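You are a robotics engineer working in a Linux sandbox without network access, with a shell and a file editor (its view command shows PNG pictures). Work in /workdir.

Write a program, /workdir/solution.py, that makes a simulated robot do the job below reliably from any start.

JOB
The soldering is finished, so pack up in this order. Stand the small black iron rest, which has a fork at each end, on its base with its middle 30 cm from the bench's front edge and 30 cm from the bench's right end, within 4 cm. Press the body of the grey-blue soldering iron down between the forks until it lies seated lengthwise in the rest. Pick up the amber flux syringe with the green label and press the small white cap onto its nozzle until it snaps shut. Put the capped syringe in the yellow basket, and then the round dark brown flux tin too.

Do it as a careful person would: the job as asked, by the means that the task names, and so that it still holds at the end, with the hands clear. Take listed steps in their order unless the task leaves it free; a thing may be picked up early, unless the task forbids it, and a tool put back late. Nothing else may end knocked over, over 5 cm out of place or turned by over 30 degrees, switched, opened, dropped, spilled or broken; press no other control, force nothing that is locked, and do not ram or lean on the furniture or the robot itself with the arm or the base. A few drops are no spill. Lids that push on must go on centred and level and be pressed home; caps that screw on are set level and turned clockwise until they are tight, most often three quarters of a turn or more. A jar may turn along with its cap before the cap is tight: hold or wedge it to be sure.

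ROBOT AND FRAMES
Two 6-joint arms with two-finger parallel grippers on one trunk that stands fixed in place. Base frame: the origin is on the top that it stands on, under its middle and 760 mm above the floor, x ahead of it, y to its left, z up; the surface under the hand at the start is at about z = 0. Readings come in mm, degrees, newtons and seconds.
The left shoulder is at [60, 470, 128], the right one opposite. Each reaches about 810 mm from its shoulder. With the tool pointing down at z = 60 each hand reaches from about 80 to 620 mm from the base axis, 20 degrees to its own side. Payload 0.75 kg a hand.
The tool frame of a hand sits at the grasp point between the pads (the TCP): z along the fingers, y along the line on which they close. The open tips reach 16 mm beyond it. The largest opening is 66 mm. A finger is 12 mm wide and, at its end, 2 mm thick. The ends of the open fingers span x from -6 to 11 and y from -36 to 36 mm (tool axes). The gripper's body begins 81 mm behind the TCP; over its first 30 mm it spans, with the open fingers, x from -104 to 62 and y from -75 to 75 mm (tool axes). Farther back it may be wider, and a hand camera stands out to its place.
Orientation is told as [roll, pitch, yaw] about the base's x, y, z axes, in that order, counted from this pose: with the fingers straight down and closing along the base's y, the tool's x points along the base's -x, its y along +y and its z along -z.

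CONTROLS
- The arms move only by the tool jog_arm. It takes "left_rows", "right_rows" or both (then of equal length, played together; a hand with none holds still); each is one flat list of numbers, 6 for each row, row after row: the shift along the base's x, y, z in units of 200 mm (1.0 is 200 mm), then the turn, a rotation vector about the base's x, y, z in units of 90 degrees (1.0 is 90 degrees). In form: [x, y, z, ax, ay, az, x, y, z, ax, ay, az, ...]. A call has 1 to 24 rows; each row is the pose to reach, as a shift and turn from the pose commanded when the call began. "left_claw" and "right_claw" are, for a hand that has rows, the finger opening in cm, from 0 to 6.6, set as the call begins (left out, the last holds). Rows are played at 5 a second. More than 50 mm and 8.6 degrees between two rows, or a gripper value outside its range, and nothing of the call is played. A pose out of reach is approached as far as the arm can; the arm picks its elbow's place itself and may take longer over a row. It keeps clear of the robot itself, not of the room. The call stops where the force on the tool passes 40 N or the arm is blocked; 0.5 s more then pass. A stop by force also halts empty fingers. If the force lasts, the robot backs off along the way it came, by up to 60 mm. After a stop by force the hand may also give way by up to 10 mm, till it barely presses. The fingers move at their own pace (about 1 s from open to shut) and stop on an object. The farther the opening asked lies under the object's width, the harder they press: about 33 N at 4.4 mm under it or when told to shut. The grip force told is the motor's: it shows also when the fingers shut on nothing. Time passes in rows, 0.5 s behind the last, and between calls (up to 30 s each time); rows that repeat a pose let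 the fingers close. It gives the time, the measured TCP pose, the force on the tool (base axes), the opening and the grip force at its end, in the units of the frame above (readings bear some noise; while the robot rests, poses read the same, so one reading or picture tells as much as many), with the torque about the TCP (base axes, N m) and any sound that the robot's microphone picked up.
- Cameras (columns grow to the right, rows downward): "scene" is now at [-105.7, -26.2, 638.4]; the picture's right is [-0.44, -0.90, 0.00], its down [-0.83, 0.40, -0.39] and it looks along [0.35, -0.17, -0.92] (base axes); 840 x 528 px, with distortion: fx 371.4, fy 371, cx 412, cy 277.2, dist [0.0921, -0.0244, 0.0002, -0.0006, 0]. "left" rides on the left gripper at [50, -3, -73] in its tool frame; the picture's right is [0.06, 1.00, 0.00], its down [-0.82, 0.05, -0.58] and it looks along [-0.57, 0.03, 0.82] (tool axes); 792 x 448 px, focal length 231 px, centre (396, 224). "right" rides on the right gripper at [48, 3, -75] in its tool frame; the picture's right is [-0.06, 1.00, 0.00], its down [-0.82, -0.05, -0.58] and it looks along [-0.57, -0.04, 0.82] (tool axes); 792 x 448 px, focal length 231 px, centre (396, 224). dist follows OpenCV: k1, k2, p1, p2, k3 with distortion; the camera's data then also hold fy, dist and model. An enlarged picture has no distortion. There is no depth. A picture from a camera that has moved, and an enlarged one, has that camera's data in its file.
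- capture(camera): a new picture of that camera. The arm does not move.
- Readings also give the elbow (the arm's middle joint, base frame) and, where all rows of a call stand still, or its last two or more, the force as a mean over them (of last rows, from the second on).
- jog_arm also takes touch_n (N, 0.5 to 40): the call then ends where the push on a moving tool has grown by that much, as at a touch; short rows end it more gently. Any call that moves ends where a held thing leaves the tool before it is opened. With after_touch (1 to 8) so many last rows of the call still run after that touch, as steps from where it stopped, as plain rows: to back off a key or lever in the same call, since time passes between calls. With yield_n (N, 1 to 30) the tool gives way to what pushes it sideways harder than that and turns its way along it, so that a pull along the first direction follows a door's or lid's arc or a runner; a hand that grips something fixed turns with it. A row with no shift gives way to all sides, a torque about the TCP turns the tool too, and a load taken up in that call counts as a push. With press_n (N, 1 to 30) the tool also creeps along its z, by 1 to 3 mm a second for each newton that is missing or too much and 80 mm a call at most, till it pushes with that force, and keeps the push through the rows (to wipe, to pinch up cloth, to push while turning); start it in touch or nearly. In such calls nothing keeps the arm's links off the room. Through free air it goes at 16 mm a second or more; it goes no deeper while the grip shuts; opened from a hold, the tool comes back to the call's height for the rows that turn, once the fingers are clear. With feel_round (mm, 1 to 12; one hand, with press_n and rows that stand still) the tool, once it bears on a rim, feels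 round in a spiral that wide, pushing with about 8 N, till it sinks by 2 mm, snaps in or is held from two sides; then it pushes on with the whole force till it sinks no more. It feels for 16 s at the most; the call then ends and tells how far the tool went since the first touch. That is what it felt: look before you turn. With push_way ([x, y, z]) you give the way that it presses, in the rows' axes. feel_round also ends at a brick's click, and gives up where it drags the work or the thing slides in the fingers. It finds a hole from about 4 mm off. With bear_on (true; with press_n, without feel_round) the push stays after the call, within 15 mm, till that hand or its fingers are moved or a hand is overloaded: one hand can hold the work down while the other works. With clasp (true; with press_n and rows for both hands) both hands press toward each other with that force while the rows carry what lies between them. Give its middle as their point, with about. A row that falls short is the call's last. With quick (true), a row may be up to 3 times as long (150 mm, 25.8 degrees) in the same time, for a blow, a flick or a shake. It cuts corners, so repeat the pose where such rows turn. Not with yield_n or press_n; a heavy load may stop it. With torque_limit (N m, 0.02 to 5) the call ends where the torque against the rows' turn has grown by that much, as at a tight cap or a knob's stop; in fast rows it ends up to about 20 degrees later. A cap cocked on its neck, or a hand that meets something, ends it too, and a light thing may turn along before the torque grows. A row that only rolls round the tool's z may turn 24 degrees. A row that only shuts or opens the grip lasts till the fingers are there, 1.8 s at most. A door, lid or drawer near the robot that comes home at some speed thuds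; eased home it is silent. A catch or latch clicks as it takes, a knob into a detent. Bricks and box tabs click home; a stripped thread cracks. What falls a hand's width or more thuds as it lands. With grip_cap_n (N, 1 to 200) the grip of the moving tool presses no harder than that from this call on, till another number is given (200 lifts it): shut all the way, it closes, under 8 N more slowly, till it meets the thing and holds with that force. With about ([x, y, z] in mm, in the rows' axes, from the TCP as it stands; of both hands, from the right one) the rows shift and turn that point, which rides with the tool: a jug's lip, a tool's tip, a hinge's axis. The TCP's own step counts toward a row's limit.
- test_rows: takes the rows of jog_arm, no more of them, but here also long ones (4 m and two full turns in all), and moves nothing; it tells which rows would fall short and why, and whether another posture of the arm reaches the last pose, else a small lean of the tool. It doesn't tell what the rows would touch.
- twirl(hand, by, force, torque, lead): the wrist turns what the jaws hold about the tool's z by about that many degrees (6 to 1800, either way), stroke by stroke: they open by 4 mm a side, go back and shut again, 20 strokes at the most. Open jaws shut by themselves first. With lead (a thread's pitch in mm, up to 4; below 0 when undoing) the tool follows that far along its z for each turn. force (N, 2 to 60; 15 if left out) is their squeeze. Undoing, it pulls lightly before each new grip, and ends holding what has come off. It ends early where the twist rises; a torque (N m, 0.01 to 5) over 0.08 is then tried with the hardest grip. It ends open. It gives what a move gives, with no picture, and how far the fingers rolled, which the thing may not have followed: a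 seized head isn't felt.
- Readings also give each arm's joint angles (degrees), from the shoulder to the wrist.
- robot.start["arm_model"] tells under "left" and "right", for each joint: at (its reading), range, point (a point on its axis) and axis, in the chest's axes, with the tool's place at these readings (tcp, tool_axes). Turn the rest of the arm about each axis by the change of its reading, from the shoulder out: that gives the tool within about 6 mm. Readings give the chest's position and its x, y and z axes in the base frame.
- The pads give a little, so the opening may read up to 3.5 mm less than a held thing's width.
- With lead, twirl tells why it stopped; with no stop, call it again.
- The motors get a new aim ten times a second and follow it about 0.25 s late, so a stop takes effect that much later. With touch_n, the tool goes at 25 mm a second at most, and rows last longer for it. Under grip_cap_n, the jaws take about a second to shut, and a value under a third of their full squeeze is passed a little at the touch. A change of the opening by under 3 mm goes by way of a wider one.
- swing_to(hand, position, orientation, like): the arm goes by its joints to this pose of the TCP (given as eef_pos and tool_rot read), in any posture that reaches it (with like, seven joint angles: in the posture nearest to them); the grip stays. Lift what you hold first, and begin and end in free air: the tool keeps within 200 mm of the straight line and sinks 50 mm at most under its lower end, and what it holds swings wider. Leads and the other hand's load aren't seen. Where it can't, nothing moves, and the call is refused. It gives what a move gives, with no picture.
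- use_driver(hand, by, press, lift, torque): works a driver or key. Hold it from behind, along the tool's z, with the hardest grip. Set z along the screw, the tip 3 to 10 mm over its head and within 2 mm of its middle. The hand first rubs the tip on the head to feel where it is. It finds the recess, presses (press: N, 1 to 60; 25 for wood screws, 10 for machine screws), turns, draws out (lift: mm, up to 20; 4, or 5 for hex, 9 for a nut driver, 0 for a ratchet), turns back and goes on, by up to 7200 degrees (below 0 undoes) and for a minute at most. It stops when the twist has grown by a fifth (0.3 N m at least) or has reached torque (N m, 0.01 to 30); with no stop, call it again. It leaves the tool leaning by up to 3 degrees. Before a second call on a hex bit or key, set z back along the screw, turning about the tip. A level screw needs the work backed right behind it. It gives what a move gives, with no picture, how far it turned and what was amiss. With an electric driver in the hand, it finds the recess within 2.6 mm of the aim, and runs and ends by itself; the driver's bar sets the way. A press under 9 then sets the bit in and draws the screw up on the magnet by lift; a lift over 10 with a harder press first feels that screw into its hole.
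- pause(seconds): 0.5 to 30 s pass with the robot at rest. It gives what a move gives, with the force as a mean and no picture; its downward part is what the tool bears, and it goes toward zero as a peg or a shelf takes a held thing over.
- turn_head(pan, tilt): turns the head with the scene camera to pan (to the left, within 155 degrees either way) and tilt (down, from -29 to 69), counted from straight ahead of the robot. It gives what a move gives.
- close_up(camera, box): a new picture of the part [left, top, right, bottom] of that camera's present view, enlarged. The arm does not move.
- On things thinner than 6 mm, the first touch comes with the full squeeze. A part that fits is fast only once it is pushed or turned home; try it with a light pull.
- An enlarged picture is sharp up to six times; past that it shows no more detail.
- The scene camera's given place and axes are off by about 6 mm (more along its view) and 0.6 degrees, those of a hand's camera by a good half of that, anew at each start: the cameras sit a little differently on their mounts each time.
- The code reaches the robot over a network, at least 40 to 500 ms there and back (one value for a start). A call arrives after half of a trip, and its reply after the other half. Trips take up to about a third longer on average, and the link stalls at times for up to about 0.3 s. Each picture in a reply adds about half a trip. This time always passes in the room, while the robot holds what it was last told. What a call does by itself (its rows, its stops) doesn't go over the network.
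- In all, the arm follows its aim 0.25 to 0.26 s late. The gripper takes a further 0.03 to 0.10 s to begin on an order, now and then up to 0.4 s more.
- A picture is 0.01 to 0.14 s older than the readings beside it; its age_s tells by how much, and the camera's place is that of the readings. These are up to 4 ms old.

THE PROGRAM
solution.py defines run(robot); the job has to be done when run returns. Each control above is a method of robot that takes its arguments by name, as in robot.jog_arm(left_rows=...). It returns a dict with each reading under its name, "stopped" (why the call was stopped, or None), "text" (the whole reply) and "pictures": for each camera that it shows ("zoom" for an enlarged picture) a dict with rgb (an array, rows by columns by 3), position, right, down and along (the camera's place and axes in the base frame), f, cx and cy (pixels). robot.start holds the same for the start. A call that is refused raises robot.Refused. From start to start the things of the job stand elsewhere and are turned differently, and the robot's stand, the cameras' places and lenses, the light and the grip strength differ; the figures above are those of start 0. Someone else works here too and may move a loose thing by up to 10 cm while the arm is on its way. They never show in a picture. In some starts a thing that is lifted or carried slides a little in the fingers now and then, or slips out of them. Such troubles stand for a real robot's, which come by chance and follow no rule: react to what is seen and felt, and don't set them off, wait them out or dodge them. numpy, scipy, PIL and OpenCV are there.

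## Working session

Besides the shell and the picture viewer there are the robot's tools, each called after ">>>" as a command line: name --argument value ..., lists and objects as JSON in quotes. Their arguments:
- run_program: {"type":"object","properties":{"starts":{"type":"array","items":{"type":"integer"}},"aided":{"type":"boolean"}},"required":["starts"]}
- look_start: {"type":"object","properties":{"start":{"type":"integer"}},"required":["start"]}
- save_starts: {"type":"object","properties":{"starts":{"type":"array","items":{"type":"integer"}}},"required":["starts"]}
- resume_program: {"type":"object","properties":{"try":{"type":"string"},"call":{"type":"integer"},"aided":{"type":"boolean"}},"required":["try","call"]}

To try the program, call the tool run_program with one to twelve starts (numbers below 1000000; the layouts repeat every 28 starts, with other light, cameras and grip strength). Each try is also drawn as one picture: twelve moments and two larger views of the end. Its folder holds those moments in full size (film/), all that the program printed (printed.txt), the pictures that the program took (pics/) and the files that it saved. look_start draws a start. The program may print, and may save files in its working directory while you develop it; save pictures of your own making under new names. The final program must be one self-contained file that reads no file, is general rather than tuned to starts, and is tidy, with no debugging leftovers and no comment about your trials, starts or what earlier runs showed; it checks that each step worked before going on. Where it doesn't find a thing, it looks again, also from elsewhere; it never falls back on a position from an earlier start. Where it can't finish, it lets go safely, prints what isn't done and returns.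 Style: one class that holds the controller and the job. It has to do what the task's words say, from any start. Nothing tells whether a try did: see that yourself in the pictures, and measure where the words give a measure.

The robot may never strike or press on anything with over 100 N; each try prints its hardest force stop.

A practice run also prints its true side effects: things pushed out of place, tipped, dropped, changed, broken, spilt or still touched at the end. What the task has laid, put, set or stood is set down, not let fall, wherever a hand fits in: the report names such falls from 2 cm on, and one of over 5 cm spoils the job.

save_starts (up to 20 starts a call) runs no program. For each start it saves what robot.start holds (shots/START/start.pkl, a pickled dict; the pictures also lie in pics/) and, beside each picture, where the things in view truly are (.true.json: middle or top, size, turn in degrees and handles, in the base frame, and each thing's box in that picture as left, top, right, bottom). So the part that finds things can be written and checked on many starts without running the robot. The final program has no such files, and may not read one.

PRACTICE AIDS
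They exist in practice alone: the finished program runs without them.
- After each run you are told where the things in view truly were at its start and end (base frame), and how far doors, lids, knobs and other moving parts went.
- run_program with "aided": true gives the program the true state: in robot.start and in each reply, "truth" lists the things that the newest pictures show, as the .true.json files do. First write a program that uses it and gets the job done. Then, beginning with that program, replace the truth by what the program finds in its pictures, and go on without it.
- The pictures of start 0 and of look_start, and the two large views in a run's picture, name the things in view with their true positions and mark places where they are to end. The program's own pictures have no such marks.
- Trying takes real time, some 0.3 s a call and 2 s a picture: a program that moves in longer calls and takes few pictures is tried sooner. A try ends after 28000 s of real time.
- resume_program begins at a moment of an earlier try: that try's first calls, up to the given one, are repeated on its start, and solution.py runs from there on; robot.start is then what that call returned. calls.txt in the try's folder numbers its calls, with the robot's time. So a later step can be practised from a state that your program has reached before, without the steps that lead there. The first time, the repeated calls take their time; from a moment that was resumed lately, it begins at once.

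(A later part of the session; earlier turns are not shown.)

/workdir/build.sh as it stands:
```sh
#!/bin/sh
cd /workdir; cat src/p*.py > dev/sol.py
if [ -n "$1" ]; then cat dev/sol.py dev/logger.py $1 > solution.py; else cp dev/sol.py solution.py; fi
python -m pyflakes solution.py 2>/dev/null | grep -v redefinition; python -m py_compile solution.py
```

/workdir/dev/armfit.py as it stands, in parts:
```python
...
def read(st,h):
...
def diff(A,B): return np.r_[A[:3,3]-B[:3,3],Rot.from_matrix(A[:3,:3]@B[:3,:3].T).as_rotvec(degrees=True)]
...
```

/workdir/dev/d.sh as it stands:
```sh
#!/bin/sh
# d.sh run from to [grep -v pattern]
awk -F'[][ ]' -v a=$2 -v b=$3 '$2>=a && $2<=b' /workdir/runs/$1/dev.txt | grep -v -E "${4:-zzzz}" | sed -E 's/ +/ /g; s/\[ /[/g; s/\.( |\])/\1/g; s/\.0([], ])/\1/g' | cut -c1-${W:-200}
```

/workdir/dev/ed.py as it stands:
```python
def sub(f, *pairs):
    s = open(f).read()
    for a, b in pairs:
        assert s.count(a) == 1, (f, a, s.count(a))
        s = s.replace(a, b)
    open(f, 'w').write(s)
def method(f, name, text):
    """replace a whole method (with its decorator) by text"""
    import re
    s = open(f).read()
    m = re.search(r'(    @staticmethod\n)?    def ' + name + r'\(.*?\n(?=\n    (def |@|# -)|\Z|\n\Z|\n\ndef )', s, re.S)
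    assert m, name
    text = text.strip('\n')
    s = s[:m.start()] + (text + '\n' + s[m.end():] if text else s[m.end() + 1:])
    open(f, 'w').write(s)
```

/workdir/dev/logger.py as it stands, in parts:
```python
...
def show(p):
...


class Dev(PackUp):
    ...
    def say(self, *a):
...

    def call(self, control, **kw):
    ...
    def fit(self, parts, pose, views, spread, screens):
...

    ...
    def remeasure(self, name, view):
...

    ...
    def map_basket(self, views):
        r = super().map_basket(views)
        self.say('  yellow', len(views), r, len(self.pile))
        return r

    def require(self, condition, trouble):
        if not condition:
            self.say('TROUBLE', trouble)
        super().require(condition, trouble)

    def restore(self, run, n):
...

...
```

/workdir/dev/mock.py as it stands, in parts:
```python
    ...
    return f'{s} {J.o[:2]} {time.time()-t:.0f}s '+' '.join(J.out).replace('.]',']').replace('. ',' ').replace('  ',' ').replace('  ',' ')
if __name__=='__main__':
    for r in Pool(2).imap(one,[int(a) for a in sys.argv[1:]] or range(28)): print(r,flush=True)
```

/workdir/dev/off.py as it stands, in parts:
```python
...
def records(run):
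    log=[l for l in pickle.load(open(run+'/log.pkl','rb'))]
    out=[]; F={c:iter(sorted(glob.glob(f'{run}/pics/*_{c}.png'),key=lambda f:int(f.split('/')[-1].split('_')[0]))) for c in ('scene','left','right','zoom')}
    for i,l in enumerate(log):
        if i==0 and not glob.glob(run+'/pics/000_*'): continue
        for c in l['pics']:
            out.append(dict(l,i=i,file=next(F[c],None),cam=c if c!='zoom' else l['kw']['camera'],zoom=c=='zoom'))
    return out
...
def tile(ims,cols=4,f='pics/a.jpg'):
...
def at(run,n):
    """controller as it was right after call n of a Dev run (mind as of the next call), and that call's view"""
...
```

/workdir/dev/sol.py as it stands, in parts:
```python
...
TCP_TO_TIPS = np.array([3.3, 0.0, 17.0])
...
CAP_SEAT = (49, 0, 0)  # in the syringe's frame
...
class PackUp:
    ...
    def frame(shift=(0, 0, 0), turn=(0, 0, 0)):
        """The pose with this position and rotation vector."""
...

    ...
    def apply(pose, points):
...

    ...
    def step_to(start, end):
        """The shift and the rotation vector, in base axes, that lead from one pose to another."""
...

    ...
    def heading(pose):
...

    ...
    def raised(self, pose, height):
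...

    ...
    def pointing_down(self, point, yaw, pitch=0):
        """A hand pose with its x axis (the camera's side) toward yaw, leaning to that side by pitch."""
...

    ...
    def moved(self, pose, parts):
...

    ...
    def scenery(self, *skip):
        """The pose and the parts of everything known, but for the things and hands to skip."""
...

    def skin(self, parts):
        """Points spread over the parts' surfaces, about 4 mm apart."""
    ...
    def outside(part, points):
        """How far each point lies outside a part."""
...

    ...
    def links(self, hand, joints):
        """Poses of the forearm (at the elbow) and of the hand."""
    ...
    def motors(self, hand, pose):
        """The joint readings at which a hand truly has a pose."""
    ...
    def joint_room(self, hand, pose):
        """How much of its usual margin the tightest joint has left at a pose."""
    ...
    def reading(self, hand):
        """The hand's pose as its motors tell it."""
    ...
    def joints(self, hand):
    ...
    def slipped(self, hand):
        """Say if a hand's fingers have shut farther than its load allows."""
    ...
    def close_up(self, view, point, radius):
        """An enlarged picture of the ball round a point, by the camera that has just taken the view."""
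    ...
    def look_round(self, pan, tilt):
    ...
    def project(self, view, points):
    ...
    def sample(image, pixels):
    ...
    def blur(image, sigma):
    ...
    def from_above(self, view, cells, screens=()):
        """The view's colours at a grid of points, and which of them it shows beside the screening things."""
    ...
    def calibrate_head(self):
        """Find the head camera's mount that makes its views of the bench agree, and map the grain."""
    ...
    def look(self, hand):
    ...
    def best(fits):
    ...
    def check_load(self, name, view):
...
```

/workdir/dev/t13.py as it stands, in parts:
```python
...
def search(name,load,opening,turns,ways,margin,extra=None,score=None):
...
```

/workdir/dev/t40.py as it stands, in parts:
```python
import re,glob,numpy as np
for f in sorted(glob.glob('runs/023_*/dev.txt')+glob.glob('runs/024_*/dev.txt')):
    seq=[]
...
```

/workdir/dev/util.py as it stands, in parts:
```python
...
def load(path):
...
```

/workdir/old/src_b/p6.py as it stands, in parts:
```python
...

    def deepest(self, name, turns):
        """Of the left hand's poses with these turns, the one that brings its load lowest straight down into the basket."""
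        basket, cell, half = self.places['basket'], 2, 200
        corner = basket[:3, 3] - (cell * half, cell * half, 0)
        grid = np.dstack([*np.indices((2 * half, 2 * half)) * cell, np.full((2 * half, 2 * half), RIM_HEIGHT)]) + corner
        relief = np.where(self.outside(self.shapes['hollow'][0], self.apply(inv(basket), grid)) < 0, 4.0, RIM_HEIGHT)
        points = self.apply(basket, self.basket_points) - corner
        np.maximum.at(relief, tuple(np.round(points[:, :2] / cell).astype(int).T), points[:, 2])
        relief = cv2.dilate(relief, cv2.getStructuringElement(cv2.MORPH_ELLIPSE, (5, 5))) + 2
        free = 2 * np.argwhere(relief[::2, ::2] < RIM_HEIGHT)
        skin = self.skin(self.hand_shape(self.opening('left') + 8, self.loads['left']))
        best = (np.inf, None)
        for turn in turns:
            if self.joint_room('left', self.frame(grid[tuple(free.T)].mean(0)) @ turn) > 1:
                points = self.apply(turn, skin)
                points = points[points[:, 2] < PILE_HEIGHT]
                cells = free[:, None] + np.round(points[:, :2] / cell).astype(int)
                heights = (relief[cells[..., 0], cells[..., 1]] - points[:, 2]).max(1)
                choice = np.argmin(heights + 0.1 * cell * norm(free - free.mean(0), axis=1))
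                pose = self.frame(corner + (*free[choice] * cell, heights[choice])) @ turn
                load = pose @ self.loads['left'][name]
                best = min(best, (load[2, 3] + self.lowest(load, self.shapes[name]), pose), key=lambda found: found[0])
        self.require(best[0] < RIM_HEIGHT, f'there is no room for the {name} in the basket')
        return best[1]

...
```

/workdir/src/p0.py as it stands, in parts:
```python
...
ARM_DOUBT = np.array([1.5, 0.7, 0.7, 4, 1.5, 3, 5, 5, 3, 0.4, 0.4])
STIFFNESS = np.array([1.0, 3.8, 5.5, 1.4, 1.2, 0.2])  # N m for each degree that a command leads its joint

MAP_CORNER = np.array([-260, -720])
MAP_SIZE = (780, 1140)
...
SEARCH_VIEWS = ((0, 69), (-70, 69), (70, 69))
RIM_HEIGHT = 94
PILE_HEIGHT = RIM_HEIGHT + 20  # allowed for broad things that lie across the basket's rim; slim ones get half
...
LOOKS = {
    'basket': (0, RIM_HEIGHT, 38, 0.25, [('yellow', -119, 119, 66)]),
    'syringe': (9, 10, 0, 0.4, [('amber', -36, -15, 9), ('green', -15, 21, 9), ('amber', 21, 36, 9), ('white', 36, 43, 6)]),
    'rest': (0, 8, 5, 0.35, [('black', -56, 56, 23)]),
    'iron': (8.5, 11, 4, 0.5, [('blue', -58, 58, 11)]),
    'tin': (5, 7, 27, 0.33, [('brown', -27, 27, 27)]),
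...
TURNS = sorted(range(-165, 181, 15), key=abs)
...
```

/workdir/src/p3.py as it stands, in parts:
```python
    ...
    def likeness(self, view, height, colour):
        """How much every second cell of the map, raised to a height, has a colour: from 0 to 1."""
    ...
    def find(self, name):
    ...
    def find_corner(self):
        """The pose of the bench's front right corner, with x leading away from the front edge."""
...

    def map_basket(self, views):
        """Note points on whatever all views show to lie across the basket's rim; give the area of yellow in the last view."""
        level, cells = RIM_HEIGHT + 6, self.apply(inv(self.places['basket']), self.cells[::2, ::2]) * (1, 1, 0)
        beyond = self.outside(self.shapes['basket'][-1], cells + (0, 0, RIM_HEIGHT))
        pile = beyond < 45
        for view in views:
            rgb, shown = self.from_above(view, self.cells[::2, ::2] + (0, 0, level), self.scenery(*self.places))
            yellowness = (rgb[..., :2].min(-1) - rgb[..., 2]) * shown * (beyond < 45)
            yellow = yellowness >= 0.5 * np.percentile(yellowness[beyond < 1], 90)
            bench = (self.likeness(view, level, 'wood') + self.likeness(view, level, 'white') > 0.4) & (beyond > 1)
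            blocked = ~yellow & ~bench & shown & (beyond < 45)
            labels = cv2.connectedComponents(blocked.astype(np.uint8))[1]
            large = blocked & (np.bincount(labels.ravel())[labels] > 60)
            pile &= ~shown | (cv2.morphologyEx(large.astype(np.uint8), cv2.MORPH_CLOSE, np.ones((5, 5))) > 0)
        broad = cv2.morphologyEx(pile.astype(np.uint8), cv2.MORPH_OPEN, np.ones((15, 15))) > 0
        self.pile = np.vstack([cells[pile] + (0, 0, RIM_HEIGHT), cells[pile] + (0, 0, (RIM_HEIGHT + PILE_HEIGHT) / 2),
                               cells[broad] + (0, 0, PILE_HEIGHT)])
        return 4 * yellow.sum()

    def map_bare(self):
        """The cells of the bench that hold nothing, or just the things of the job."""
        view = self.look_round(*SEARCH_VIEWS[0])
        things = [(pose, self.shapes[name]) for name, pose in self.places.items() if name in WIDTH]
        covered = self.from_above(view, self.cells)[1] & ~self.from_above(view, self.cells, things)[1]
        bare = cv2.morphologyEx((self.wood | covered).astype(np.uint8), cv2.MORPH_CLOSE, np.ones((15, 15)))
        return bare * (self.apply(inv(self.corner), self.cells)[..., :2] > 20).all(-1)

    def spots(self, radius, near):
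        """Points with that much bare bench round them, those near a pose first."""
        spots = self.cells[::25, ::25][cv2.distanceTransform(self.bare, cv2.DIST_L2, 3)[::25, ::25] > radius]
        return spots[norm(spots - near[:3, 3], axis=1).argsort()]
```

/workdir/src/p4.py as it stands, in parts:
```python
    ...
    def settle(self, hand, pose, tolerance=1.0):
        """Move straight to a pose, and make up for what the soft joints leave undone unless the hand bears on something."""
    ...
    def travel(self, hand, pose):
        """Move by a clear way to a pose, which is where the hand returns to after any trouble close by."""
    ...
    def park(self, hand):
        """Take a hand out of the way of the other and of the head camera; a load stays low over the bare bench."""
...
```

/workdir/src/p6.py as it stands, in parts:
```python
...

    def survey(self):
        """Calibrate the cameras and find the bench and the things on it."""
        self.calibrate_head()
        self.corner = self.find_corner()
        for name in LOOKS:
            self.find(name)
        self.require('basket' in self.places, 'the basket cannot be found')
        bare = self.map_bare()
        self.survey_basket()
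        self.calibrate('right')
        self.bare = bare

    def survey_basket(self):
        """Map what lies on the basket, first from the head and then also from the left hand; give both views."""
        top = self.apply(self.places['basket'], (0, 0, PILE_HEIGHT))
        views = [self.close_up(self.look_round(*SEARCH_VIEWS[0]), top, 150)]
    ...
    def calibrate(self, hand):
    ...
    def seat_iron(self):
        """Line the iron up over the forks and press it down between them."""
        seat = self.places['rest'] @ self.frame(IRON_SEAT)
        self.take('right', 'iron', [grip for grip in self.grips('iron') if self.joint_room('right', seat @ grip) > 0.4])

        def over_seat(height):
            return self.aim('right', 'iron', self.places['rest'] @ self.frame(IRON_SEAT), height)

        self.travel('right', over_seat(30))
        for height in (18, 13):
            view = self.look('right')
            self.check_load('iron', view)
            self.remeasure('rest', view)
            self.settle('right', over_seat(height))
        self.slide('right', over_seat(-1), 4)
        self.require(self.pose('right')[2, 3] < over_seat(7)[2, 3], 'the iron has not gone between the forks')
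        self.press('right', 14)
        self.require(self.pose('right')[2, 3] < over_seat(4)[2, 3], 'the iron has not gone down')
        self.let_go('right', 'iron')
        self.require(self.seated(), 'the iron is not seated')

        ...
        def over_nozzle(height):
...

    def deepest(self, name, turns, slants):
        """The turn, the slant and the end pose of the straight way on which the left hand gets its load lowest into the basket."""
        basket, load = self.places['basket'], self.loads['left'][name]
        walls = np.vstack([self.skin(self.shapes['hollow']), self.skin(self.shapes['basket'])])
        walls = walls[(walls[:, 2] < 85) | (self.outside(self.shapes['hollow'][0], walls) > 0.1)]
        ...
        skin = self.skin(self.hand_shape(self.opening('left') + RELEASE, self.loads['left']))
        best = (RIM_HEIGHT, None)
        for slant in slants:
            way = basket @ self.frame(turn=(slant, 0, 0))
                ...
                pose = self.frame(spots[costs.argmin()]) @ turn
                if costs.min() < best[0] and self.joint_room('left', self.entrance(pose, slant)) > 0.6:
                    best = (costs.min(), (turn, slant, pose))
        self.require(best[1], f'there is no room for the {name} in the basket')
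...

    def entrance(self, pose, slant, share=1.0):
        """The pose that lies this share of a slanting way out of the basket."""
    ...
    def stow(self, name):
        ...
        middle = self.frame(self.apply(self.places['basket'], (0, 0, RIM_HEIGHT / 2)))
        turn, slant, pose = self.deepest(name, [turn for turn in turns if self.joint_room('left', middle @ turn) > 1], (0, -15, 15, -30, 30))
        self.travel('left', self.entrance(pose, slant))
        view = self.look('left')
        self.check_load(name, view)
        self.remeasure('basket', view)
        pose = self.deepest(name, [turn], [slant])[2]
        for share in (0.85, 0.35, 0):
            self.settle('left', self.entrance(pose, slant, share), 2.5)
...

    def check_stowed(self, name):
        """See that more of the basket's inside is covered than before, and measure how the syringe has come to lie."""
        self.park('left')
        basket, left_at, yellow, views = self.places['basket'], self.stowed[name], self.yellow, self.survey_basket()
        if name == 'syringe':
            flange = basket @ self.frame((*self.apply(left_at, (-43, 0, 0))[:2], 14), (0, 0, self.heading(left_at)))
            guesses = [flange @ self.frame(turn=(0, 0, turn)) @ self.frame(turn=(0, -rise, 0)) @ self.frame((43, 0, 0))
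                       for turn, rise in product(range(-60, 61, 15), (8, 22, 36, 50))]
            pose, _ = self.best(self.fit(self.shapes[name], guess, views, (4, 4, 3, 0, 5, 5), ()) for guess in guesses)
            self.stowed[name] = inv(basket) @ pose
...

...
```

```bash
cd /workdir && cat > dev/t42.py <<'E'
from off import *
ims=[]
for run in sorted(glob.glob('/workdir/runs/025_*')):
    log=pickle.load(open(run+'/log.pkl','rb')); seen={}
    for i,l in enumerate(log):
        for k,p in l['mind']['stowed'].items():
            if k not in seen: seen[k]=(i,p[:3,3].round())
    J,_=at(run,len(log)-1)
    s=J.places['basket']@J.stowed['syringe']
    print(run[-7:],seen,'syr',s[:3,3].round(),round(J.heading(s)))
    im=np.zeros((300,200,3),np.uint8)
    for pts,c in ((J.skin(J.shapes['hollow'])[J.skin(J.shapes['hollow'])[:,2]>100],(90,90,0)),(J.pile,(255,0,0)),(J.pile[J.pile[:,2]>110],(255,255,255))):
        q=J.apply(J.places['basket'],pts)-J.places['basket'][:3,3]
        for x,y,_ in q: cv2.circle(im,(int(100+x*1.2),int(150-y*1.2)),2 if c[0]==90 else 1,c,-1)
    cv2.putText(im,run[-2:],(2,15),0,.5,(0,255,0)); ims.append(im)
tile(ims,6)
E
python dev/t42.py
```

```text
start60 {'syringe': (142, array([40.,  3., 55.])), 'tin': (190, array([71.,  8., 43.]))} syr [271. 154.  38.] -171
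start64 {'syringe': (162, array([35., 10., 59.])), 'tin': (233, array([71., 11., 56.]))} syr [265. 101.  49.] -174
start71 {'syringe': (148, array([42., 11., 54.])), 'tin': (196, array([73., 15., 68.]))} syr [260. 118.  56.] 179
start73 {'syringe': (164, array([33.,  9., 63.])), 'tin': (210, array([69., 28., 69.]))} syr [169.  84.  43.] 124
start75 {'syringe': (144, array([-63.,  -4.,  56.]))} syr [269. 185.  39.] 156
start76 {'syringe': (222, array([-37.,  -8.,  56.])), 'tin': (266, array([-69., -11.,  56.]))} syr [216. 108.  49.] 180
start77 {'syringe': (210, array([42.,  6., 58.])), 'tin': (256, array([70., 14., 64.]))} syr [271. 165.  42.] -139
start78 {'syringe': (169, array([61.,  6., 62.])), 'tin': (231, array([79., 14., 70.]))} syr [273. 162.  41.] -131
start79 {'syringe': (271, array([68.,  8., 60.])), 'tin': (318, array([84., 18., 74.]))} syr [273. 129.  41.] -135
start80 {'syringe': (178, array([-33., -12.,  57.])), 'tin': (358, array([-38.,  -7.,  84.]))} syr [272. 132.  43.] 120
start81 {'syringe': (139, array([-31., -16.,  61.])), 'tin': (221, array([-61., -20.,  72.]))} syr [267. 136.  50.] -146
start83 {'syringe': (145, array([34., 10., 58.])), 'tin': (188, array([58., 13., 51.]))} syr [260. 143.  45.] -165
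```

View /workdir/pics/a.jpg

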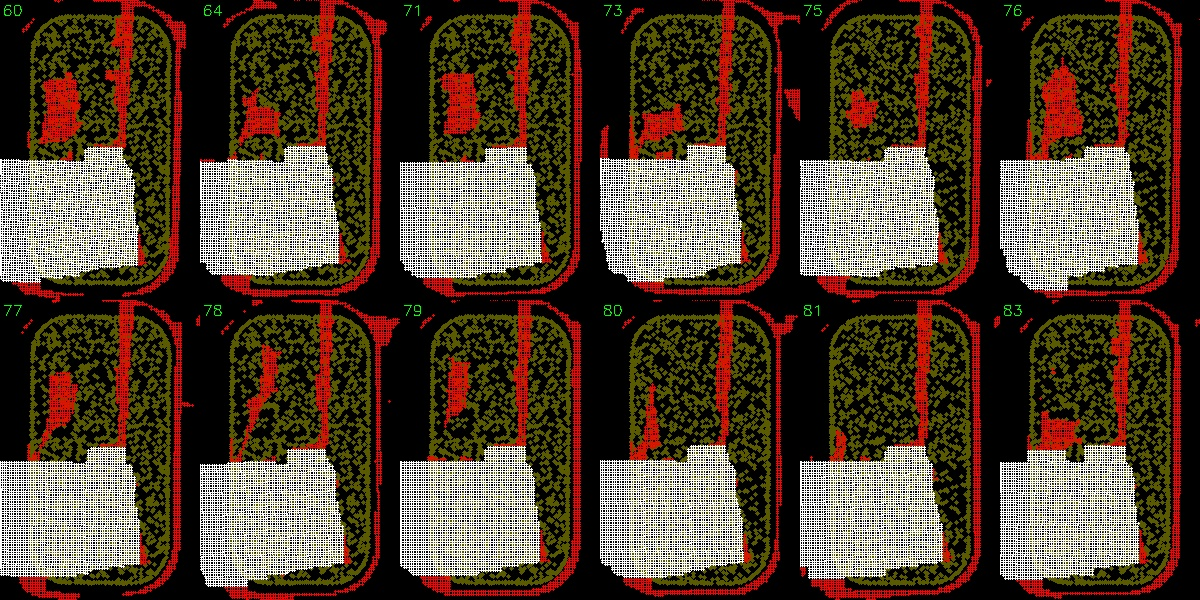

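```bash
cd /workdir && cat > dev/t43.py <<'E'
from off import *
import re
def basket_views(run):
    ns=[int(m) for m in re.findall(r'\[(\d+) t\d+\] +yellow',open(run+'/dev.txt').read())]
    return [ns[i:i+2] for i in range(0,len(ns),2)]
if __name__=='__main__':
    ims=[]
    for s in (60,64,71,73,77,79,80,81,83):
        run=f'/workdir/runs/025_start{s}'; a,b=basket_views(run)[1]
        K,_=at(run,b+3); K.shapes['syringe']+=K.moved(K.frame(CAP_SEAT,(0,90,0)),K.shapes['cap'])
        for n in (a,b):
            J,v=at(run,n); p=K.places['basket']@K.stowed['syringe']
            c3=K.places['basket'][:3,3]+(-5,50,45); c=J.project(v,c3); r=int(70*v['focal'][0]/J.apply(inv(v['pose']),c3)[2])
            im=cv2.resize(cv2.getRectSubPix(v['rgb'].astype(np.uint8),(2*r,2*r),tuple(map(float,c))),(220,220),interpolation=cv2.INTER_CUBIC)
            e=(J.project(v,J.apply(p,[(-43,0,0),(55,0,0)]))-c)*110/r+110
            cv2.line(im,*map(tuple,e.astype(int)),(255,0,255),1); cv2.putText(im,str(s),(2,15),0,.5,(255,0,0)); ims.append(im)
    tile(ims,6)
E
python dev/t43.py
```

```text
(no output)
```

View /workdir/pics/a.jpg

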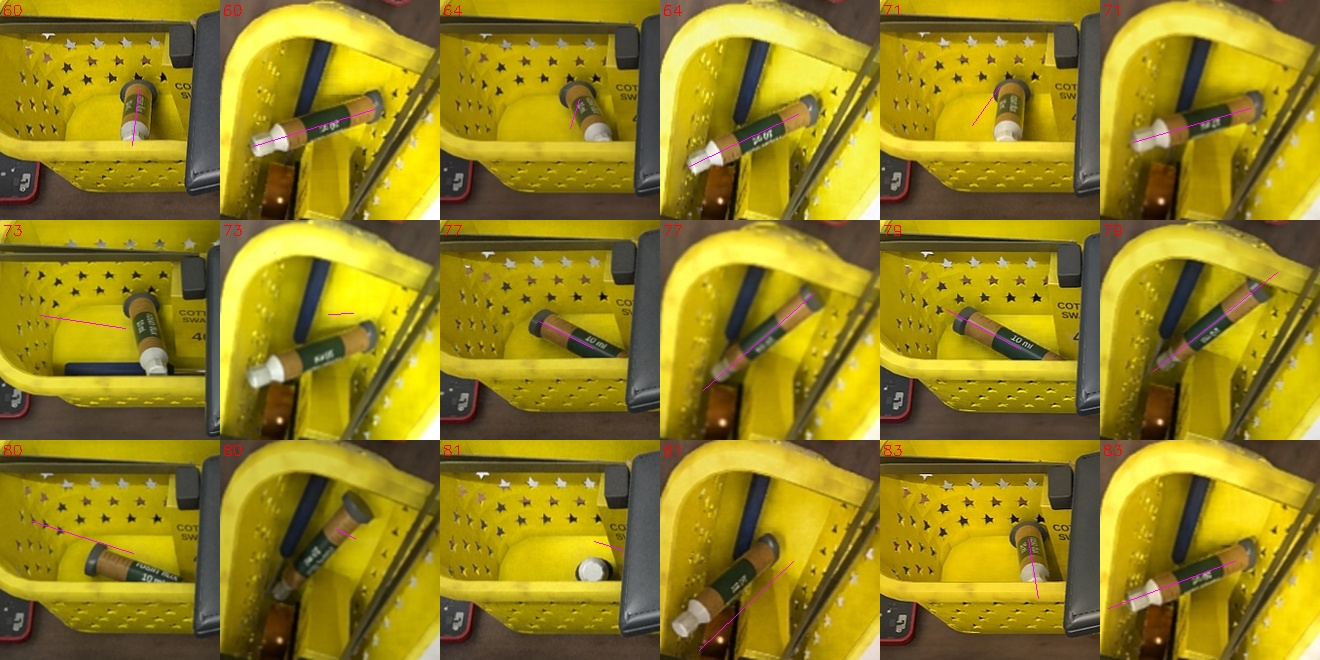

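```bash
cd /workdir && export W=150; echo 79; dev/d.sh 025_start79 150 182 'claw|confirm'; echo 81; dev/d.sh 025_start81 156 190 'claw|confirm|slide'
```

```text
79
[153 t345] travel left [62.5 -223.9 87.5] rpy[-179.8 -56.4 -121.3] q [80 46 60 57 41 104] left [0.4 -0.6 0.9 0.1 -0.3 -0.1]
[154 t345] fit load syringe q (0.68,) at [62 -222 64] moved [-2 -1.2 -1.2 -5.7 3.5 -0.2]
[155 t348] slide left [1.7 -0.7 -13.6] left [-1.7 -0.7 0.8 -0.3 0.5 0.3] F [-4.5, 26.4, 0.1] 
[156 t351] slide left [-1.7 -0.7 -8.2] left [-0.1 0.1 -0.4 0.1 -0.3 -0.1] F [0.2, 6.4, 4.1] 
[162 t373] travel right [64.5 -220.2 117.7] rpy[-180 0 -121] q [89 -17 126 0 71 30] left [2.1 0.1 -0.2 -0.3 -0.3 0.1]
[164 t376] jog_arm TEXT ['right hand out of reach, approached as far as the arm can: row 3 (row 3: the arm would meet the other arm; short by 6 mm and
[164 t376] slide right [3.7 -1.4 -17.5] left [1.1 -2.4 -12.3 -0.6 -0.3 0.1] F [-0.7, 0.2, 7.2] 
[165 t378] jog_arm TEXT ['right hand out of reach, approached as far as the arm can: row 2 (row 2: the arm would meet the other arm; short by 6 mm and
[165 t378] slide right [1.1 -2.4 -12.3] left [1 -2 -11.8 -0.5 -0.4 0.1] F [-1.1, 0.1, 6.7] 
[166 t379] jog_arm TEXT ['right hand out of reach, approached as far as the arm can: row 2 (row 2: the arm would meet the other arm; short by 6 mm and
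[166 t379] slide right [1 -2 -11.8] left [1.2 -1.7 -11.3 -0.4 -0.3 0.1] F [-0.4, -0.2, 5.3] 
[167 t380] jog_arm TEXT ['right hand out of reach, approached as far as the arm can: row 2 (row 2: the arm would meet the other arm; short by 5 mm and
[167 t380] slide right [1.2 -1.7 -11.3] left [1.2 -1.4 -11.1 -0.4 -0.4 0.1] F [-0.9, -1.6, 5.8] 
[171 t380] fit over nozzle cap q (0.63, 0.66, 0.76) at [63 -221 116] moved [-0.9 0.2 0.4 0 0 0 ]
[172 t386] jog_arm TEXT ['right hand out of reach, approached as far as the arm can: row 1 (row 1: the arm would meet the other arm; short by 3 mm and
[172 t386] slide right [2 -2.3 -16.1] left [1.6 -1.6 -15.3 -0.2 -0.3 0.1] F [-0.6, -2, 4.4] 
[172 t386] TROUBLE the right hand is held up
[173 t388] slide right [0.5 0.5 6.7] left [0.2 -0 -0.3 0.2 0.2 -0.3] F [0.1, 0.5, -8.7] 
[174 t391] slide left [-0.4 5.3 17.2] left [0.3 0.5 -1.4 0.2 0 -0.2] F [4.3, -26.8, -3.8] 
[177 t406] travel right [165.7 -293.6 26.8] rpy[-179.8 0.4 -120.7] q [59 -16 145 -0 50 0] left [0.2 -0.2 -0.6 0 -0.1 0.2]
[178 t406] fit load cap q (0.91,) at [165 -294 31] moved [0.5 1.1 -0.7 -0 0 -0 ]
[179 t409] slide right [0.2 -0.9 -14.1] left [0 -0.7 -0.1 -0.2 0.1 -0.3] F [-0.2, 1, 7] 
[180 t412] slide right [0 -0.7 -9.1] left [0 1.6 0.2 -0 -0.1 -0.3] F [0.2, 2.7, 6.7] 
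81
[157 t382] fit place tin q (0.79,) at [122 61 3] moved [0.3 -0.1 0.1 0 0.1 0 ]
[160 t391] jog_arm TEXT ['stopped in row 8 (right hand): the held thing left the tool; the commanded pose is now the measured one'] stopped in row 8 (
[160 t391] TROUBLE the right arm was stopped: stopped in row 8 (right hand): the held thing left the tool; the commanded pose is now the measured one
[166 t408] travel right [230 -360 178.2] rpy[-180 0 -147] q [33 -29 124 0 85 -0] left [-0.3 1.4 1.9 0.5 -0.6 -0.2]
[168 t408] fit spot True basket q (4, 0.59, 0.59, 0.59) at [272 122 0]
[170 t408] fit spot True tin q (4, 0.74, 0.81, 0.81) at [121 59 5]
[183 t441] travel right [120.6 59.2 69.4] rpy[180 15 165] q [89 42 54 -15 88 105] left [1.3 1.4 2.8 0.4 -0.3 -0 ]
[184 t441] fit place tin q (43, 0.82, 0.83, 0.83) at [120 59 5] moved [-0.5 -0 -0.1 1.9 4.6 -0.4]
[186 t452] travel right [119.8 59.3 46.1] rpy[178.1 10.4 179.2] q [87 38 66 -11 75 91] left [-0.7 -1.1 -3.6 -0.4 -0 0.6]
[187 t452] fit place tin q (0.8,) at [120 59 4] moved [0.2 0.2 -0.6 -0.1 -0.1 0 ]
[189 t456] fit place tin q (0.79,) at [121 59 2] moved [0.6 0 -2.2 0.1 0.2 -0 ]
```

```bash
cd /workdir && cat > dev/e20.py <<'E'


def main(J):
    J.restore('025_start79', 163)
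    start = J.reading('right') @ J.frame(-TCP_TO_TIPS)
    for yaw in range(-90, 91, 15):
        out = []
        for dx, dy in ((0, 0), (8, 0), (-8, 0), (0, 8), (0, -8)):
            ends = [J.raised(J.reading('right'), 10 - 2.5 * k) @ J.frame((dx, dy, 0), (0, 0, yaw)) @ J.frame(-TCP_TO_TIPS) for k in range(24)]
            rows = np.array([J.step_to(start, e) for e in ends]) / (200, 200, 200, 90, 90, 90)
            t = J.robot.test_rows(right_rows=rows.ravel().tolist())['text']
            m = re.search(r'rows? (\d+)', t)
            out.append(10 - 2.5 * (int(m.group(1)) - 1) if m else None)
        print(yaw, out)
    print(t[:300])
E
./build.sh dev/e20.py
```

```text
(no output)
```

>>> resume_program --try "025_start79" --call 163

```text
start 79: the program ran to its end; ended at 408 s after 65 calls; force stops 0; side effects: flux syringe is still touched; flux syringe/cap is still touched; picture: runs/026_start79/film.png
truly, at the start (base frame, mm): soldering iron rest middle [307.0, -160.0, 14.0], turned 115.0 degrees; cordless soldering iron middle [66.0, -293.0, 9.0], turned 0.0 degrees; iron rest top [305.0, -154.0, 18.0], turned 115.0 degrees; flux syringe middle [121.0, -216.0, 9.0], turned -81.0 degrees; yellow basket middle [275.0, 70.0, 47.0], turned -90.0 degrees; burnt flux tin middle [18.0, -113.0, 5.0], turned -63.0 degrees; power bank button middle [364.0, -445.0, 19.0], slid to -0.0 (shut 0.0, open 2.0); yellow tester screwdriver middle [408.0, 421.0, 9.0], turned 40.0 degrees; blue rear housing middle [426.0, 540.0, 10.0], turned 48.0 degrees; charger power button middle [427.0, -332.0, 25.0], slid to -0.0 (shut 0.0, open 2.0); black SIM tray middle [461.0, 430.0, 3.0], turned 118.0 degrees; yellow precision screwdriver middle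 [471.0, 415.0, 10.0], turned -156.0 degrees; charging board middle [280.0, -420.0, 3.0], turned -90.0 degrees; green precision screwdriver middle [475.0, 371.0, 10.0], turned -6.0 degrees; black and silver mid-frame middle [500.0, 519.0, 5.0], turned -26.0 degrees; wireless power bank middle [445.0, -420.0, 9.0], turned -90.0 degrees
truly, at the end (base frame, mm): soldering iron rest middle [236.0, -271.0, 14.0], turned 115.0 degrees; cordless soldering iron middle [232.0, -264.0, 27.0], turned 115.0 degrees; iron rest top [234.0, -265.0, 18.0], turned 115.0 degrees; flux syringe middle [65.0, -224.0, 48.0], turned -120.0 degrees; yellow basket middle [275.0, 70.0, 47.0], turned -90.0 degrees; burnt flux tin middle [18.0, -113.0, 5.0], turned -63.0 degrees; syringe cap middle [61.0, -218.0, 125.0], turned 154.0 degrees; soldering iron power button middle [261.0, -325.0, 36.0], slid to -0.0 (shut 0.0, open 2.0); black wallet middle [246.0, 17.0, 104.0], turned -84.0 degrees; charging board middle [280.0, -420.0, 3.0], turned -90.0 degrees; dark rubber block middle [276.0, 66.0, 101.0], turned -87.0 degrees; swab carton middle [282.0, 60.0, 49.0], turned -93.0 degrees; hot plate dial middle [435.0, -128.0, 28.0], turned to -50.0 degrees (shut -50.0, open 50.0); power bank button middle [364.0, -445.0, 19.0], slid to -0.0 (shut 0.0, open 2.0); charger power button middle [427.0, -332.0, 25.0], slid to -0.0 (shut 0.0, open 2.0); long tweezers middle [294.0, 146.0, 98.0], turned -92.0 degrees
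truly, parts that move: power bank button slides from 0 (shut) to 2 (open) mm: -0 at the start, -0 to -0 on the way, -0 at the end; charger power button slides from 0 (shut) to 2 (open) mm: -0 at the start, -0 to -0 on the way, -0 at the end; charger lid turns from 0 (shut) to 105 (open) degrees: -0 at the start, -0 to -0 on the way, -0 at the end; soldering iron power button slides from 0 (shut) to 2 (open) mm: -0 at the start, -0 to -0 on the way, -0 at the end; hot plate dial turns from -50 (shut) to 50 (open) degrees: -50 at the start, -50 to -50 on the way, -50 at the end; hot plate power button slides from 0 (shut) to 2 (open) mm: -0 at the start, -0 to -0 on the way, -0 at the end
-90 [None, None, None, None, None]
-75 [None, None, None, None, None]
-60 [None, None, None, None, None]
-45 [None, None, None, None, None]
-30 [None, None, None, None, None]
-15 [-32.5, -45.0, -27.5, None, -27.5]
0 [-17.5, -22.5, -10.0, -22.5, -12.5]
15 [-15.0, -20.0, -10.0, -15.0, -15.0]
30 [-27.5, -35.0, -25.0, -20.0, -37.5]
45 [None, None, None, None, None]
60 [None, None, None, None, None]
75 [None, None, None, None, None]
90 [None, None, None, None, None]
every row is in reach
```

```bash
cd /workdir && cat > dev/x.py <<'E'
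from ed import *
sub('src/p0.py', ("MAP_CORNER =", "ROW_UNITS = np.array([200, 200, 200, 90, 90, 90])\n\nMAP_CORNER ="),
    ("leads its joint\n\nROW", "leads its joint\nROW"))
method('src/p4.py', 'drive', '''
    def rows(self, hand, start, aims):
        """The argument that commands a hand from one set of joint angles through others."""
        first, *ends = (self.links(hand, joints)[1] @ self.frame(-TCP_TO_TIPS) for joints in (start, *aims))
        return {f'{hand}_rows': np.ravel([self.step_to(first, end) / ROW_UNITS for end in ends]).tolist()}

    def in_reach(self, hand, pose):
        """Say if the robot's own checks allow a hand to go to a pose close by."""
        return 'every row is in reach' in self.robot.test_rows(**self.rows(hand, self.joints(hand), [self.motors(hand, pose)]))['text']

    def drive(self, hand, aims, **options):
        """Command sets of joint angles that lie close together, and wait for the arm."""
        last = self.joints(hand) + self.lead[hand]
        for batch in (aims[first:first + 21] for first in range(0, len(aims), 21)):
            stopped = self.call('jog_arm', **self.rows(hand, last, [*batch, batch[-1], batch[-1]]), **options)['stopped']
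            self.lead[hand] = np.zeros(6)
            self.require(not stopped, f'the {hand} arm was {stopped}')
            self.require(not self.slipped(hand), f'the load of the {hand} hand has slipped')
            last = batch[-1]
        self.lead[hand] = last - self.joints(hand)
''')
method('src/p3.py', 'map_basket', '''
    def map_basket(self, views):
        """Points on whatever all views show to lie across the basket's rim, and the area of yellow that they show."""
        level, cells = RIM_HEIGHT + 6, self.apply(inv(self.places['basket']), self.cells[::2, ::2]) * (1, 1, 0)
        beyond = self.outside(self.shapes['basket'][-1], cells + (0, 0, RIM_HEIGHT))
        pile, area = beyond < 45, 0
        for view in views:
            rgb, shown = self.from_above(view, self.cells[::2, ::2] + (0, 0, level), self.scenery(*self.places))
            yellowness = (rgb[..., :2].min(-1) - rgb[..., 2]) * shown * (beyond < 45)
            yellow = yellowness >= 0.5 * np.percentile(yellowness[beyond < 1], 90)
            bench = (self.likeness(view, level, 'wood') + self.likeness(view, level, 'white') > 0.4) & (beyond > 1)
            blocked = ~yellow & ~bench & shown & (beyond < 45)
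            labels = cv2.connectedComponents(blocked.astype(np.uint8))[1]
            large = blocked & (np.bincount(labels.ravel())[labels] > 60)
            pile &= ~shown | (cv2.morphologyEx(large.astype(np.uint8), cv2.MORPH_CLOSE, np.ones((5, 5))) > 0)
            area += 4 * yellow[beyond < 0].sum()
        broad = cv2.morphologyEx(pile.astype(np.uint8), cv2.MORPH_OPEN, np.ones((15, 15))) > 0
        layers = ((pile, RIM_HEIGHT), (pile, (RIM_HEIGHT + PILE_HEIGHT) / 2), (broad, PILE_HEIGHT))
        return np.vstack([cells[mask] + (0, 0, height) for mask, height in layers]), area

    def find_stowed_syringe(self, views):
        """The pose in the basket, flange on the floor, at which the views show the syringe's reddish barrel and green label."""
        basket, marks = self.places['basket'], np.arange(-33, 36, 7.3)
        feet = np.array(list(product(range(-85, 86, 5), range(-30, 31, 5), [12])))
        leans = [self.frame(turn=(0, 0, yaw)) @ self.frame(turn=(0, -rise, 0)) @ self.frame((43, 0, 0))
                 for yaw, rise in product(range(0, 360, 8), range(0, 73, 8))]
        points = feet[:, None] + np.vstack([self.apply(lean, np.outer(marks, (1, 0, 0))) for lean in leans])
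        scores = 0
        for view in views:
            rgb = self.sample(self.blur(view['rgb'], 2), self.project(view, self.apply(basket, points))) + 10
            redness = np.log(rgb[..., 0] / rgb[..., 1]).reshape(-1, len(marks))
            scores += (redness - np.median(redness)).clip(-0.25, 0.25) @ np.where(abs(marks - 3) < 18, -1, 1)
        guesses = [basket @ self.frame(feet[index // len(leans)]) @ leans[index % len(leans)] for index in scores.argsort()[-8:]]
        return inv(basket) @ self.best(self.fit(self.shapes['syringe'], guess, views, (2, 2, 2, 0, 3, 3), ()) for guess in guesses)[0]
''')
method('src/p6.py', 'survey', '''
    def survey(self):
        """Calibrate the cameras and find the bench and the things on it."""
        self.calibrate_head()
        self.corner = self.find_corner()
        for name in LOOKS:
            self.find(name)
        self.require('basket' in self.places, 'the basket cannot be found')
        bare = self.map_bare()
        self.pile, _ = self.map_basket([self.basket_from_head()])
        self.calibrate('left')
        self.pile, self.yellow = self.map_basket(self.basket_views())
        self.calibrate('right')
        self.bare = bare
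''')
method('src/p6.py', 'survey_basket', '''
    def basket_from_head(self):
        return self.close_up(self.look_round(*SEARCH_VIEWS[0]), self.apply(self.places['basket'], (0, 0, PILE_HEIGHT)), 150)

    def basket_views(self):
        """Look into the basket from the left hand and then from the head."""
        self.travel('left', self.pointing_down(self.places['basket'][:3, 3] + (-20, 110, PILE_HEIGHT + 70), 105, 20))
        view = self.look('left')
        self.park('left')
        return [view, self.basket_from_head()]
''')
method('src/p6.py', 'check_stowed', '''
    def check_stowed(self, name):
        """See that more of the basket's inside is covered than before, and measure how the syringe has come to lie."""
        views, before = self.basket_views(), self.yellow
        if name == 'syringe':
            self.stowed[name] = self.find_stowed_syringe(views)
        _, self.yellow = self.map_basket(views)
        self.require(self.yellow < before - 150, f'the {name} is not seen in the basket')
''')
sub('src/p6.py', ('''        self.look('right')
        self.cap_sound = None
''', '''        self.look('right')
        yaw -= next((turn for turn in TURNS[:9] if self.in_reach('right', over_nozzle(-7) @ self.frame(turn=(0, 0, turn)))), 0)
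        self.settle('right', over_nozzle(30), 5)
        self.cap_sound = None
'''), ('''        turn, slant, pose = self.deepest(name, [turn for turn in turns if self.joint_room('left', middle @ turn) > 1], (0, -15, 15, -30, 30))
        self.travel('left', self.entrance(pose, slant))
        view = self.look('left')
        self.check_load(name, view)
        self.remeasure('basket', view)
        pose = self.deepest(name, [turn], [slant])[2]
''', '''        turns = [turn for turn in turns if self.joint_room('left', middle @ turn) > 1]
        pose, slant = self.deepest(name, turns)
        self.travel('left', self.entrance(pose, slant))
        view = self.look('left')
        self.check_load(name, view)
        self.remeasure('basket', view)
        pose, slant = self.deepest(name, [turn for turn in turns if norm(self.step_to(pose, turn)[3:]) < 25])
        self.travel('left', self.entrance(pose, slant))
'''), ('''    def deepest(self, name, turns, slants):
        """The turn, the slant and the end pose of the straight way on which''', '''    def deepest(self, name, turns):
        """The end pose and the slant of the straight way on which'''),
    ("for slant in slants:", "for slant in (0, -15, 15, -30, 30):"), ("(turn, slant, pose))", "(pose, slant))"))
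sub('dev/logger.py', ("len(views), r, len(self.pile))", "len(views), r[1], len(r[0]))"),
    ('''    def require(self''', '''    def deepest(self, name, turns):
        r = super().deepest(name, turns)
        self.say('  deepest', name, len(turns), r[1], show(r[0]), (r[0] @ self.loads['left'][name])[:3, 3])
        return r

    def find_stowed_syringe(self, views):
        r = super().find_stowed_syringe(views)
        self.say('  stowed syringe', show(self.places['basket'] @ r))
        return r

    def require(self'''))
E
python dev/x.py && ./build.sh && cat > dev/t44.py <<'E'
from t43 import *
from multiprocessing import Pool
def one(run):
    cv2.setNumThreads(1)
    B=basket_views(run)
    if len(B)<2: return '',[]
    areas=[]
    for k,(a,b) in enumerate(B):
        K,vb=at(run,b); Ja,va=at(run,a); views=[vb,va]
        pile,ar=K.map_basket(views); areas.append(int(ar))
        if k==0: pile0=pile
        if k==1:
            K.shapes['syringe']+=K.moved(K.frame(CAP_SEAT,(0,90,0)),K.shapes['cap']); t=time.time()
            st=K.find_stowed_syringe(views); p=K.places['basket']@st; t=time.time()-t; ims=[]
            for v in views:
                c3=K.places['basket'][:3,3]+(-5,50,45); c=K.project(v,c3); r=int(70*v['focal'][0]/K.apply(inv(v['pose']),c3)[2])
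                im=cv2.resize(cv2.getRectSubPix(v['rgb'].astype(np.uint8),(2*r,2*r),tuple(map(float,c))),(140,140),interpolation=cv2.INTER_CUBIC)
                e=(K.project(v,K.apply(p,[(-43,0,0),(55,0,0)]))-c)*70/r+70
                cv2.line(im,*map(tuple,e.astype(int)),(255,0,255),1); cv2.circle(im,tuple(e[1].astype(int)),3,(255,0,0)); cv2.putText(im,run[-2:],(2,15),0,.5,(255,0,0)); ims.append(im)
    out=f"{run[-7:]} {np.diff(areas)} {t:.1f}s syr {p[:3,3].round()} {K.heading(p):.0f}"
    ns=[i for i,l in enumerate(K.log) if 'tin' in l['mind']['loads']['left']]
    if ns:
        J,_=at(run,ns[-1]-2); was=J.log[ns[-1]+1]['mind']['stowed'].get('tin'); J.shapes=K.shapes; J.pile=pile0; J.stowed={'syringe':st}
        turns=[J.pointing_down((0,0,0),y,pi)@J.frame(turn=(r,0,0)) for y,pi,r in product(range(0,360,15),range(-20,21,10),(0,-12,12))]
        mid=J.frame(J.apply(J.places['basket'],(0,0,47))); pose,sl=J.deepest('tin',[t for t in turns if J.joint_room('left',mid@t)>1])
        out+=f" tin z {was[2,3]:.0f} -> {(pose@J.loads['left']['tin'])[2,3]:.0f}"
    return out,ims
if __name__=='__main__':
    R=Pool(2).map(one,sorted(glob.glob('/workdir/runs/02[35]_*')))
    for o,_ in R: print(o)
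    tile([i for _,x in R for i in x],10)
E
OMP_NUM_THREADS=1 python dev/t44.py
```

```text
start31 [0 0] 1.3s syr [273. 156.  39.] 163 tin z 61 -> 53
start34 [0 0] 1.3s syr [270. 146.  38.] -164 tin z 50 -> 34
start35 [0 0] 1.4s syr [266. 151.  26.] -125 tin z 42 -> 35
start37 [0 0] 1.6s syr [266. 154.  32.] -129 tin z 54 -> 42
start38 [0 0] 1.5s syr [271. 150.  43.] -162 tin z 49 -> 36
start39 [0 0] 1.5s syr [165. 150.  20.] 75 tin z 72 -> 51
start41 [0 0] 1.6s syr [268. 179.  47.] -110 tin z 82 -> 62
start42 [0 0] 1.5s syr [267.  98.  25.] -130 tin z 63 -> 45
start44 [0 0] 1.5s syr [271.  99.  38.] -171 tin z 58 -> 35
start46 [0 0] 1.5s syr [274. 161.  46.] -180 tin z 41 -> 46
_start5 [0 0] 1.7s syr [172.  49.  18.] -122 tin z 69 -> 42
start60 [0 0] 1.6s syr [272. 166.  46.] 176 tin z 43 -> 50
start64 [0 0] 1.5s syr [269.  97.  40.] -162 tin z 56 -> 45
start71 [0 0] 1.2s syr [270. 105.  44.] -170 tin z 68 -> 37
start73 [0 0] 1.4s syr [170.  48.  40.] -168 tin z 69 -> 38
start75 [0] 1.4s syr [269. 185.  38.] 156
start76 [0 0] 1.2s syr [219. 101.  39.] -165 tin z 56 -> 39
start77 [0 0] 1.3s syr [267. 156.  34.] -130 tin z 64 -> 48
start78 [0 0] 1.2s syr [272. 165.  31.] -123 tin z 70 -> 48
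start79 [0 0] 1.2s syr [273. 106.  14.] -119 tin z 74 -> 46
start80 [0 0] 1.2s syr [261. 102.  29.] -123 tin z 84 -> 40
start81 [0 0] 1.2s syr [255. 148.  46.] -162 tin z 72 -> 34
start83 [0 0] 1.3s syr [271. 145.  37.] -164 tin z 51 -> 38
```

View /workdir/pics/a.jpg

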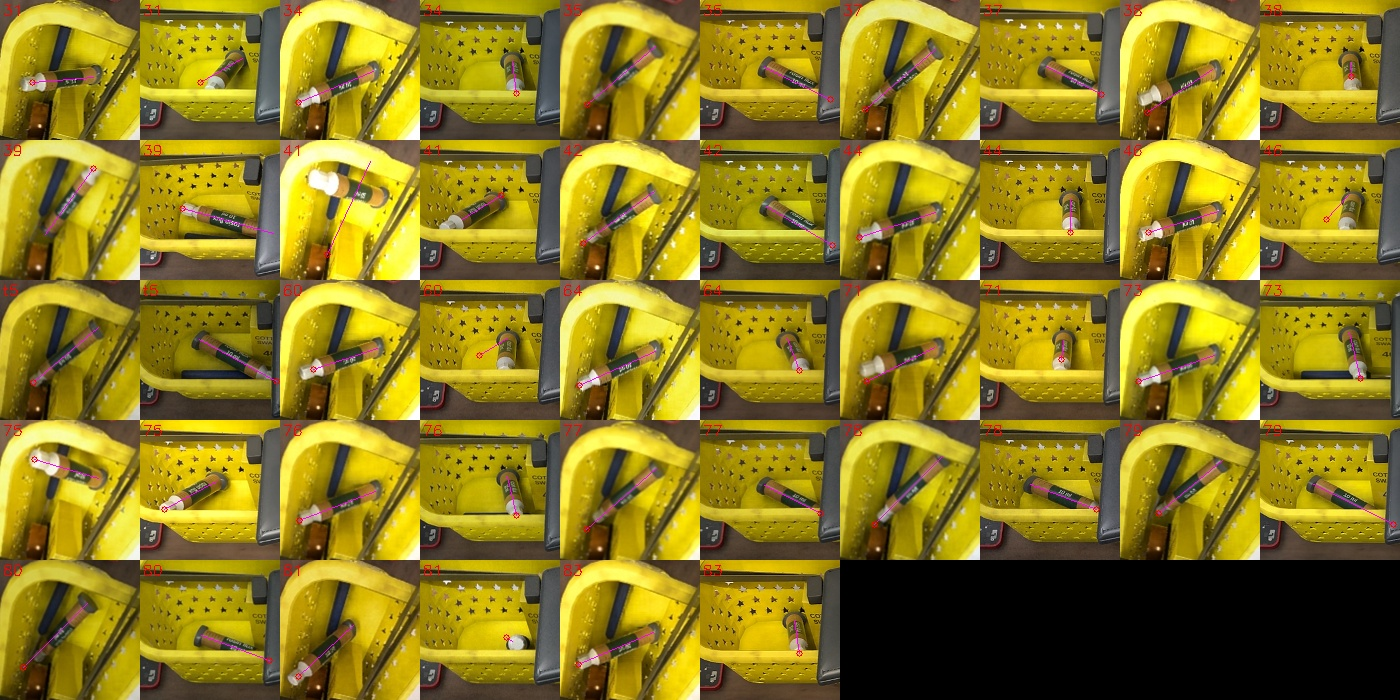

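```bash
cd /workdir && cat > dev/x.py <<'E'
from ed import *
sub('src/p3.py', ("yellow[beyond < 0]", "yellow[beyond < 1]"))
method('src/p3.py', 'find_stowed_syringe', '''
    def find_stowed_syringe(self, views):
        """The syringe's pose in the basket, flange on the floor: it is bluer than the basket, redder at the barrel, greener at the label."""
        basket, marks = self.places['basket'], np.outer(np.arange(-40, 55, 7.2), (1, 0, 0))
        reds = np.select([abs(marks[:, 0] - 3) < 18, abs(marks[:, 0]) < 36], [-1, 1])
        feet = np.array(list(product(range(-88, 89, 4), range(-32, 33, 4), [12])))
        leans = [self.frame(turn=(0, 0, yaw)) @ self.frame(turn=(0, -rise, 0)) @ self.frame((43, 0, 0))
                 for yaw, rise in product(range(0, 360, 6), range(0, 73, 6))]
        hues = [np.log((rgb[..., ::2] + 10) / (rgb[..., 1:2] + 10)) for rgb in (self.blur(view['rgb'], 2.5) for view in views)]
        hues = [hue - np.median(self.sample(hue, self.project(view, self.apply(basket, feet[None]))), axis=1)
                for hue, view in zip(hues, views)]

        def best_foot(lean):
            points = feet[:, None] + self.apply(lean, marks)
            seen = sum(self.sample(hue, self.project(view, self.apply(basket, points))).clip((-0.25, 0), (0.25, 0.6))
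                       for hue, view in zip(hues, views))
            scores = (seen[..., 0] @ reds + 0.4 * seen[..., 1].sum(1)) * (self.outside(self.shapes['hollow'][0], points[:, -1]) < 0)
            return basket @ self.frame(feet[scores.argmax()]) @ lean, scores.max()

        guess, _ = self.best(map(best_foot, leans))
        return inv(basket) @ self.fit(self.shapes['syringe'], guess, views, (2, 2, 2, 0, 3, 3), ())[0]
''')
sub('dev/t44.py', ('''    ns=[i for''', '''    T=[x for l in K.log[B[1][0]:B[1][1]+1] for x in l['truth'] or [] if x['name']=='flux syringe']
    if T: out+=f" err {(p[:3,3]-T[-1]['centre']).round()}"
    ns=[i for'''), ("if ns:", "if ns and len(sys.argv)>1:"))
E
python dev/x.py && ./build.sh && OMP_NUM_THREADS=1 python dev/t44.py
```

```text
start31 [-1420 -1176] 1.4s syr [269. 155.  39.] 172 err [-1.  1.  2.]
start34 [-1848 -1080] 1.4s syr [270. 146.  38.] -163 err [ 0. -1.  2.]
start35 [-1460 -1204] 1.3s syr [269. 149.  18.] -119 err [-2.  1.  5.]
start37 [-1976 -1004] 1.3s syr [269. 148.  16.] -120 err [-2.  1.  0.]
start38 [-1812  -692] 1.2s syr [275. 154.  37.] -163 err [5. 4. 1.]
start39 [-1888 -1228] 1.4s syr [168. 157.  18.] 74 err [-2.  3.  6.]
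start41 [-2608  -620] 1.2s syr [278. 183.  32.] 160 err [ 8. -3. -5.]
start42 [-1544   540] 1.2s syr [271.  98.  18.] -127 err [1. 3. 2.]
start44 [-1504 -1952] 1.3s syr [253. -20.  53.] -138 err [ -17. -120.   16.]
start46 [-1240 -2600] 1.2s syr [271. 152.  38.] -173 err [1. 0. 1.]
_start5 [-1936 -2548] 1.2s syr [171.  49.  20.] -123 err [ 0. -1. -0.]
start60 [-1504 -1700] 1.2s syr [268. 160.  43.] -171
start64 [-1160  -976] 1.2s syr [248. -20.  53.] -134
start71 [-1460 -1596] 1.2s syr [247. -23.  50.] -151
start73 [-1724  -528] 1.2s syr [147. -65.  55.] -141
start75 [-1916] 1.1s syr [277. 181.  31.] 154
start76 [-1568 -2548] 1.2s syr [189. -12.  51.] -177
start77 [-1000 -1320] 1.2s syr [270. 152.  24.] -124
start78 [-1828 -1196] 1.2s syr [272. 164.  28.] -121
start79 [-1568  -884] 1.2s syr [273. 106.  14.] -119
start80 [-1676  -724] 1.2s syr [267.  99.  21.] -110
start81 [-1668  -460] 1.2s syr [257. 121.  13.] -111
start83 [-1652  -700] 1.1s syr [276. 151.  38.] -167
```

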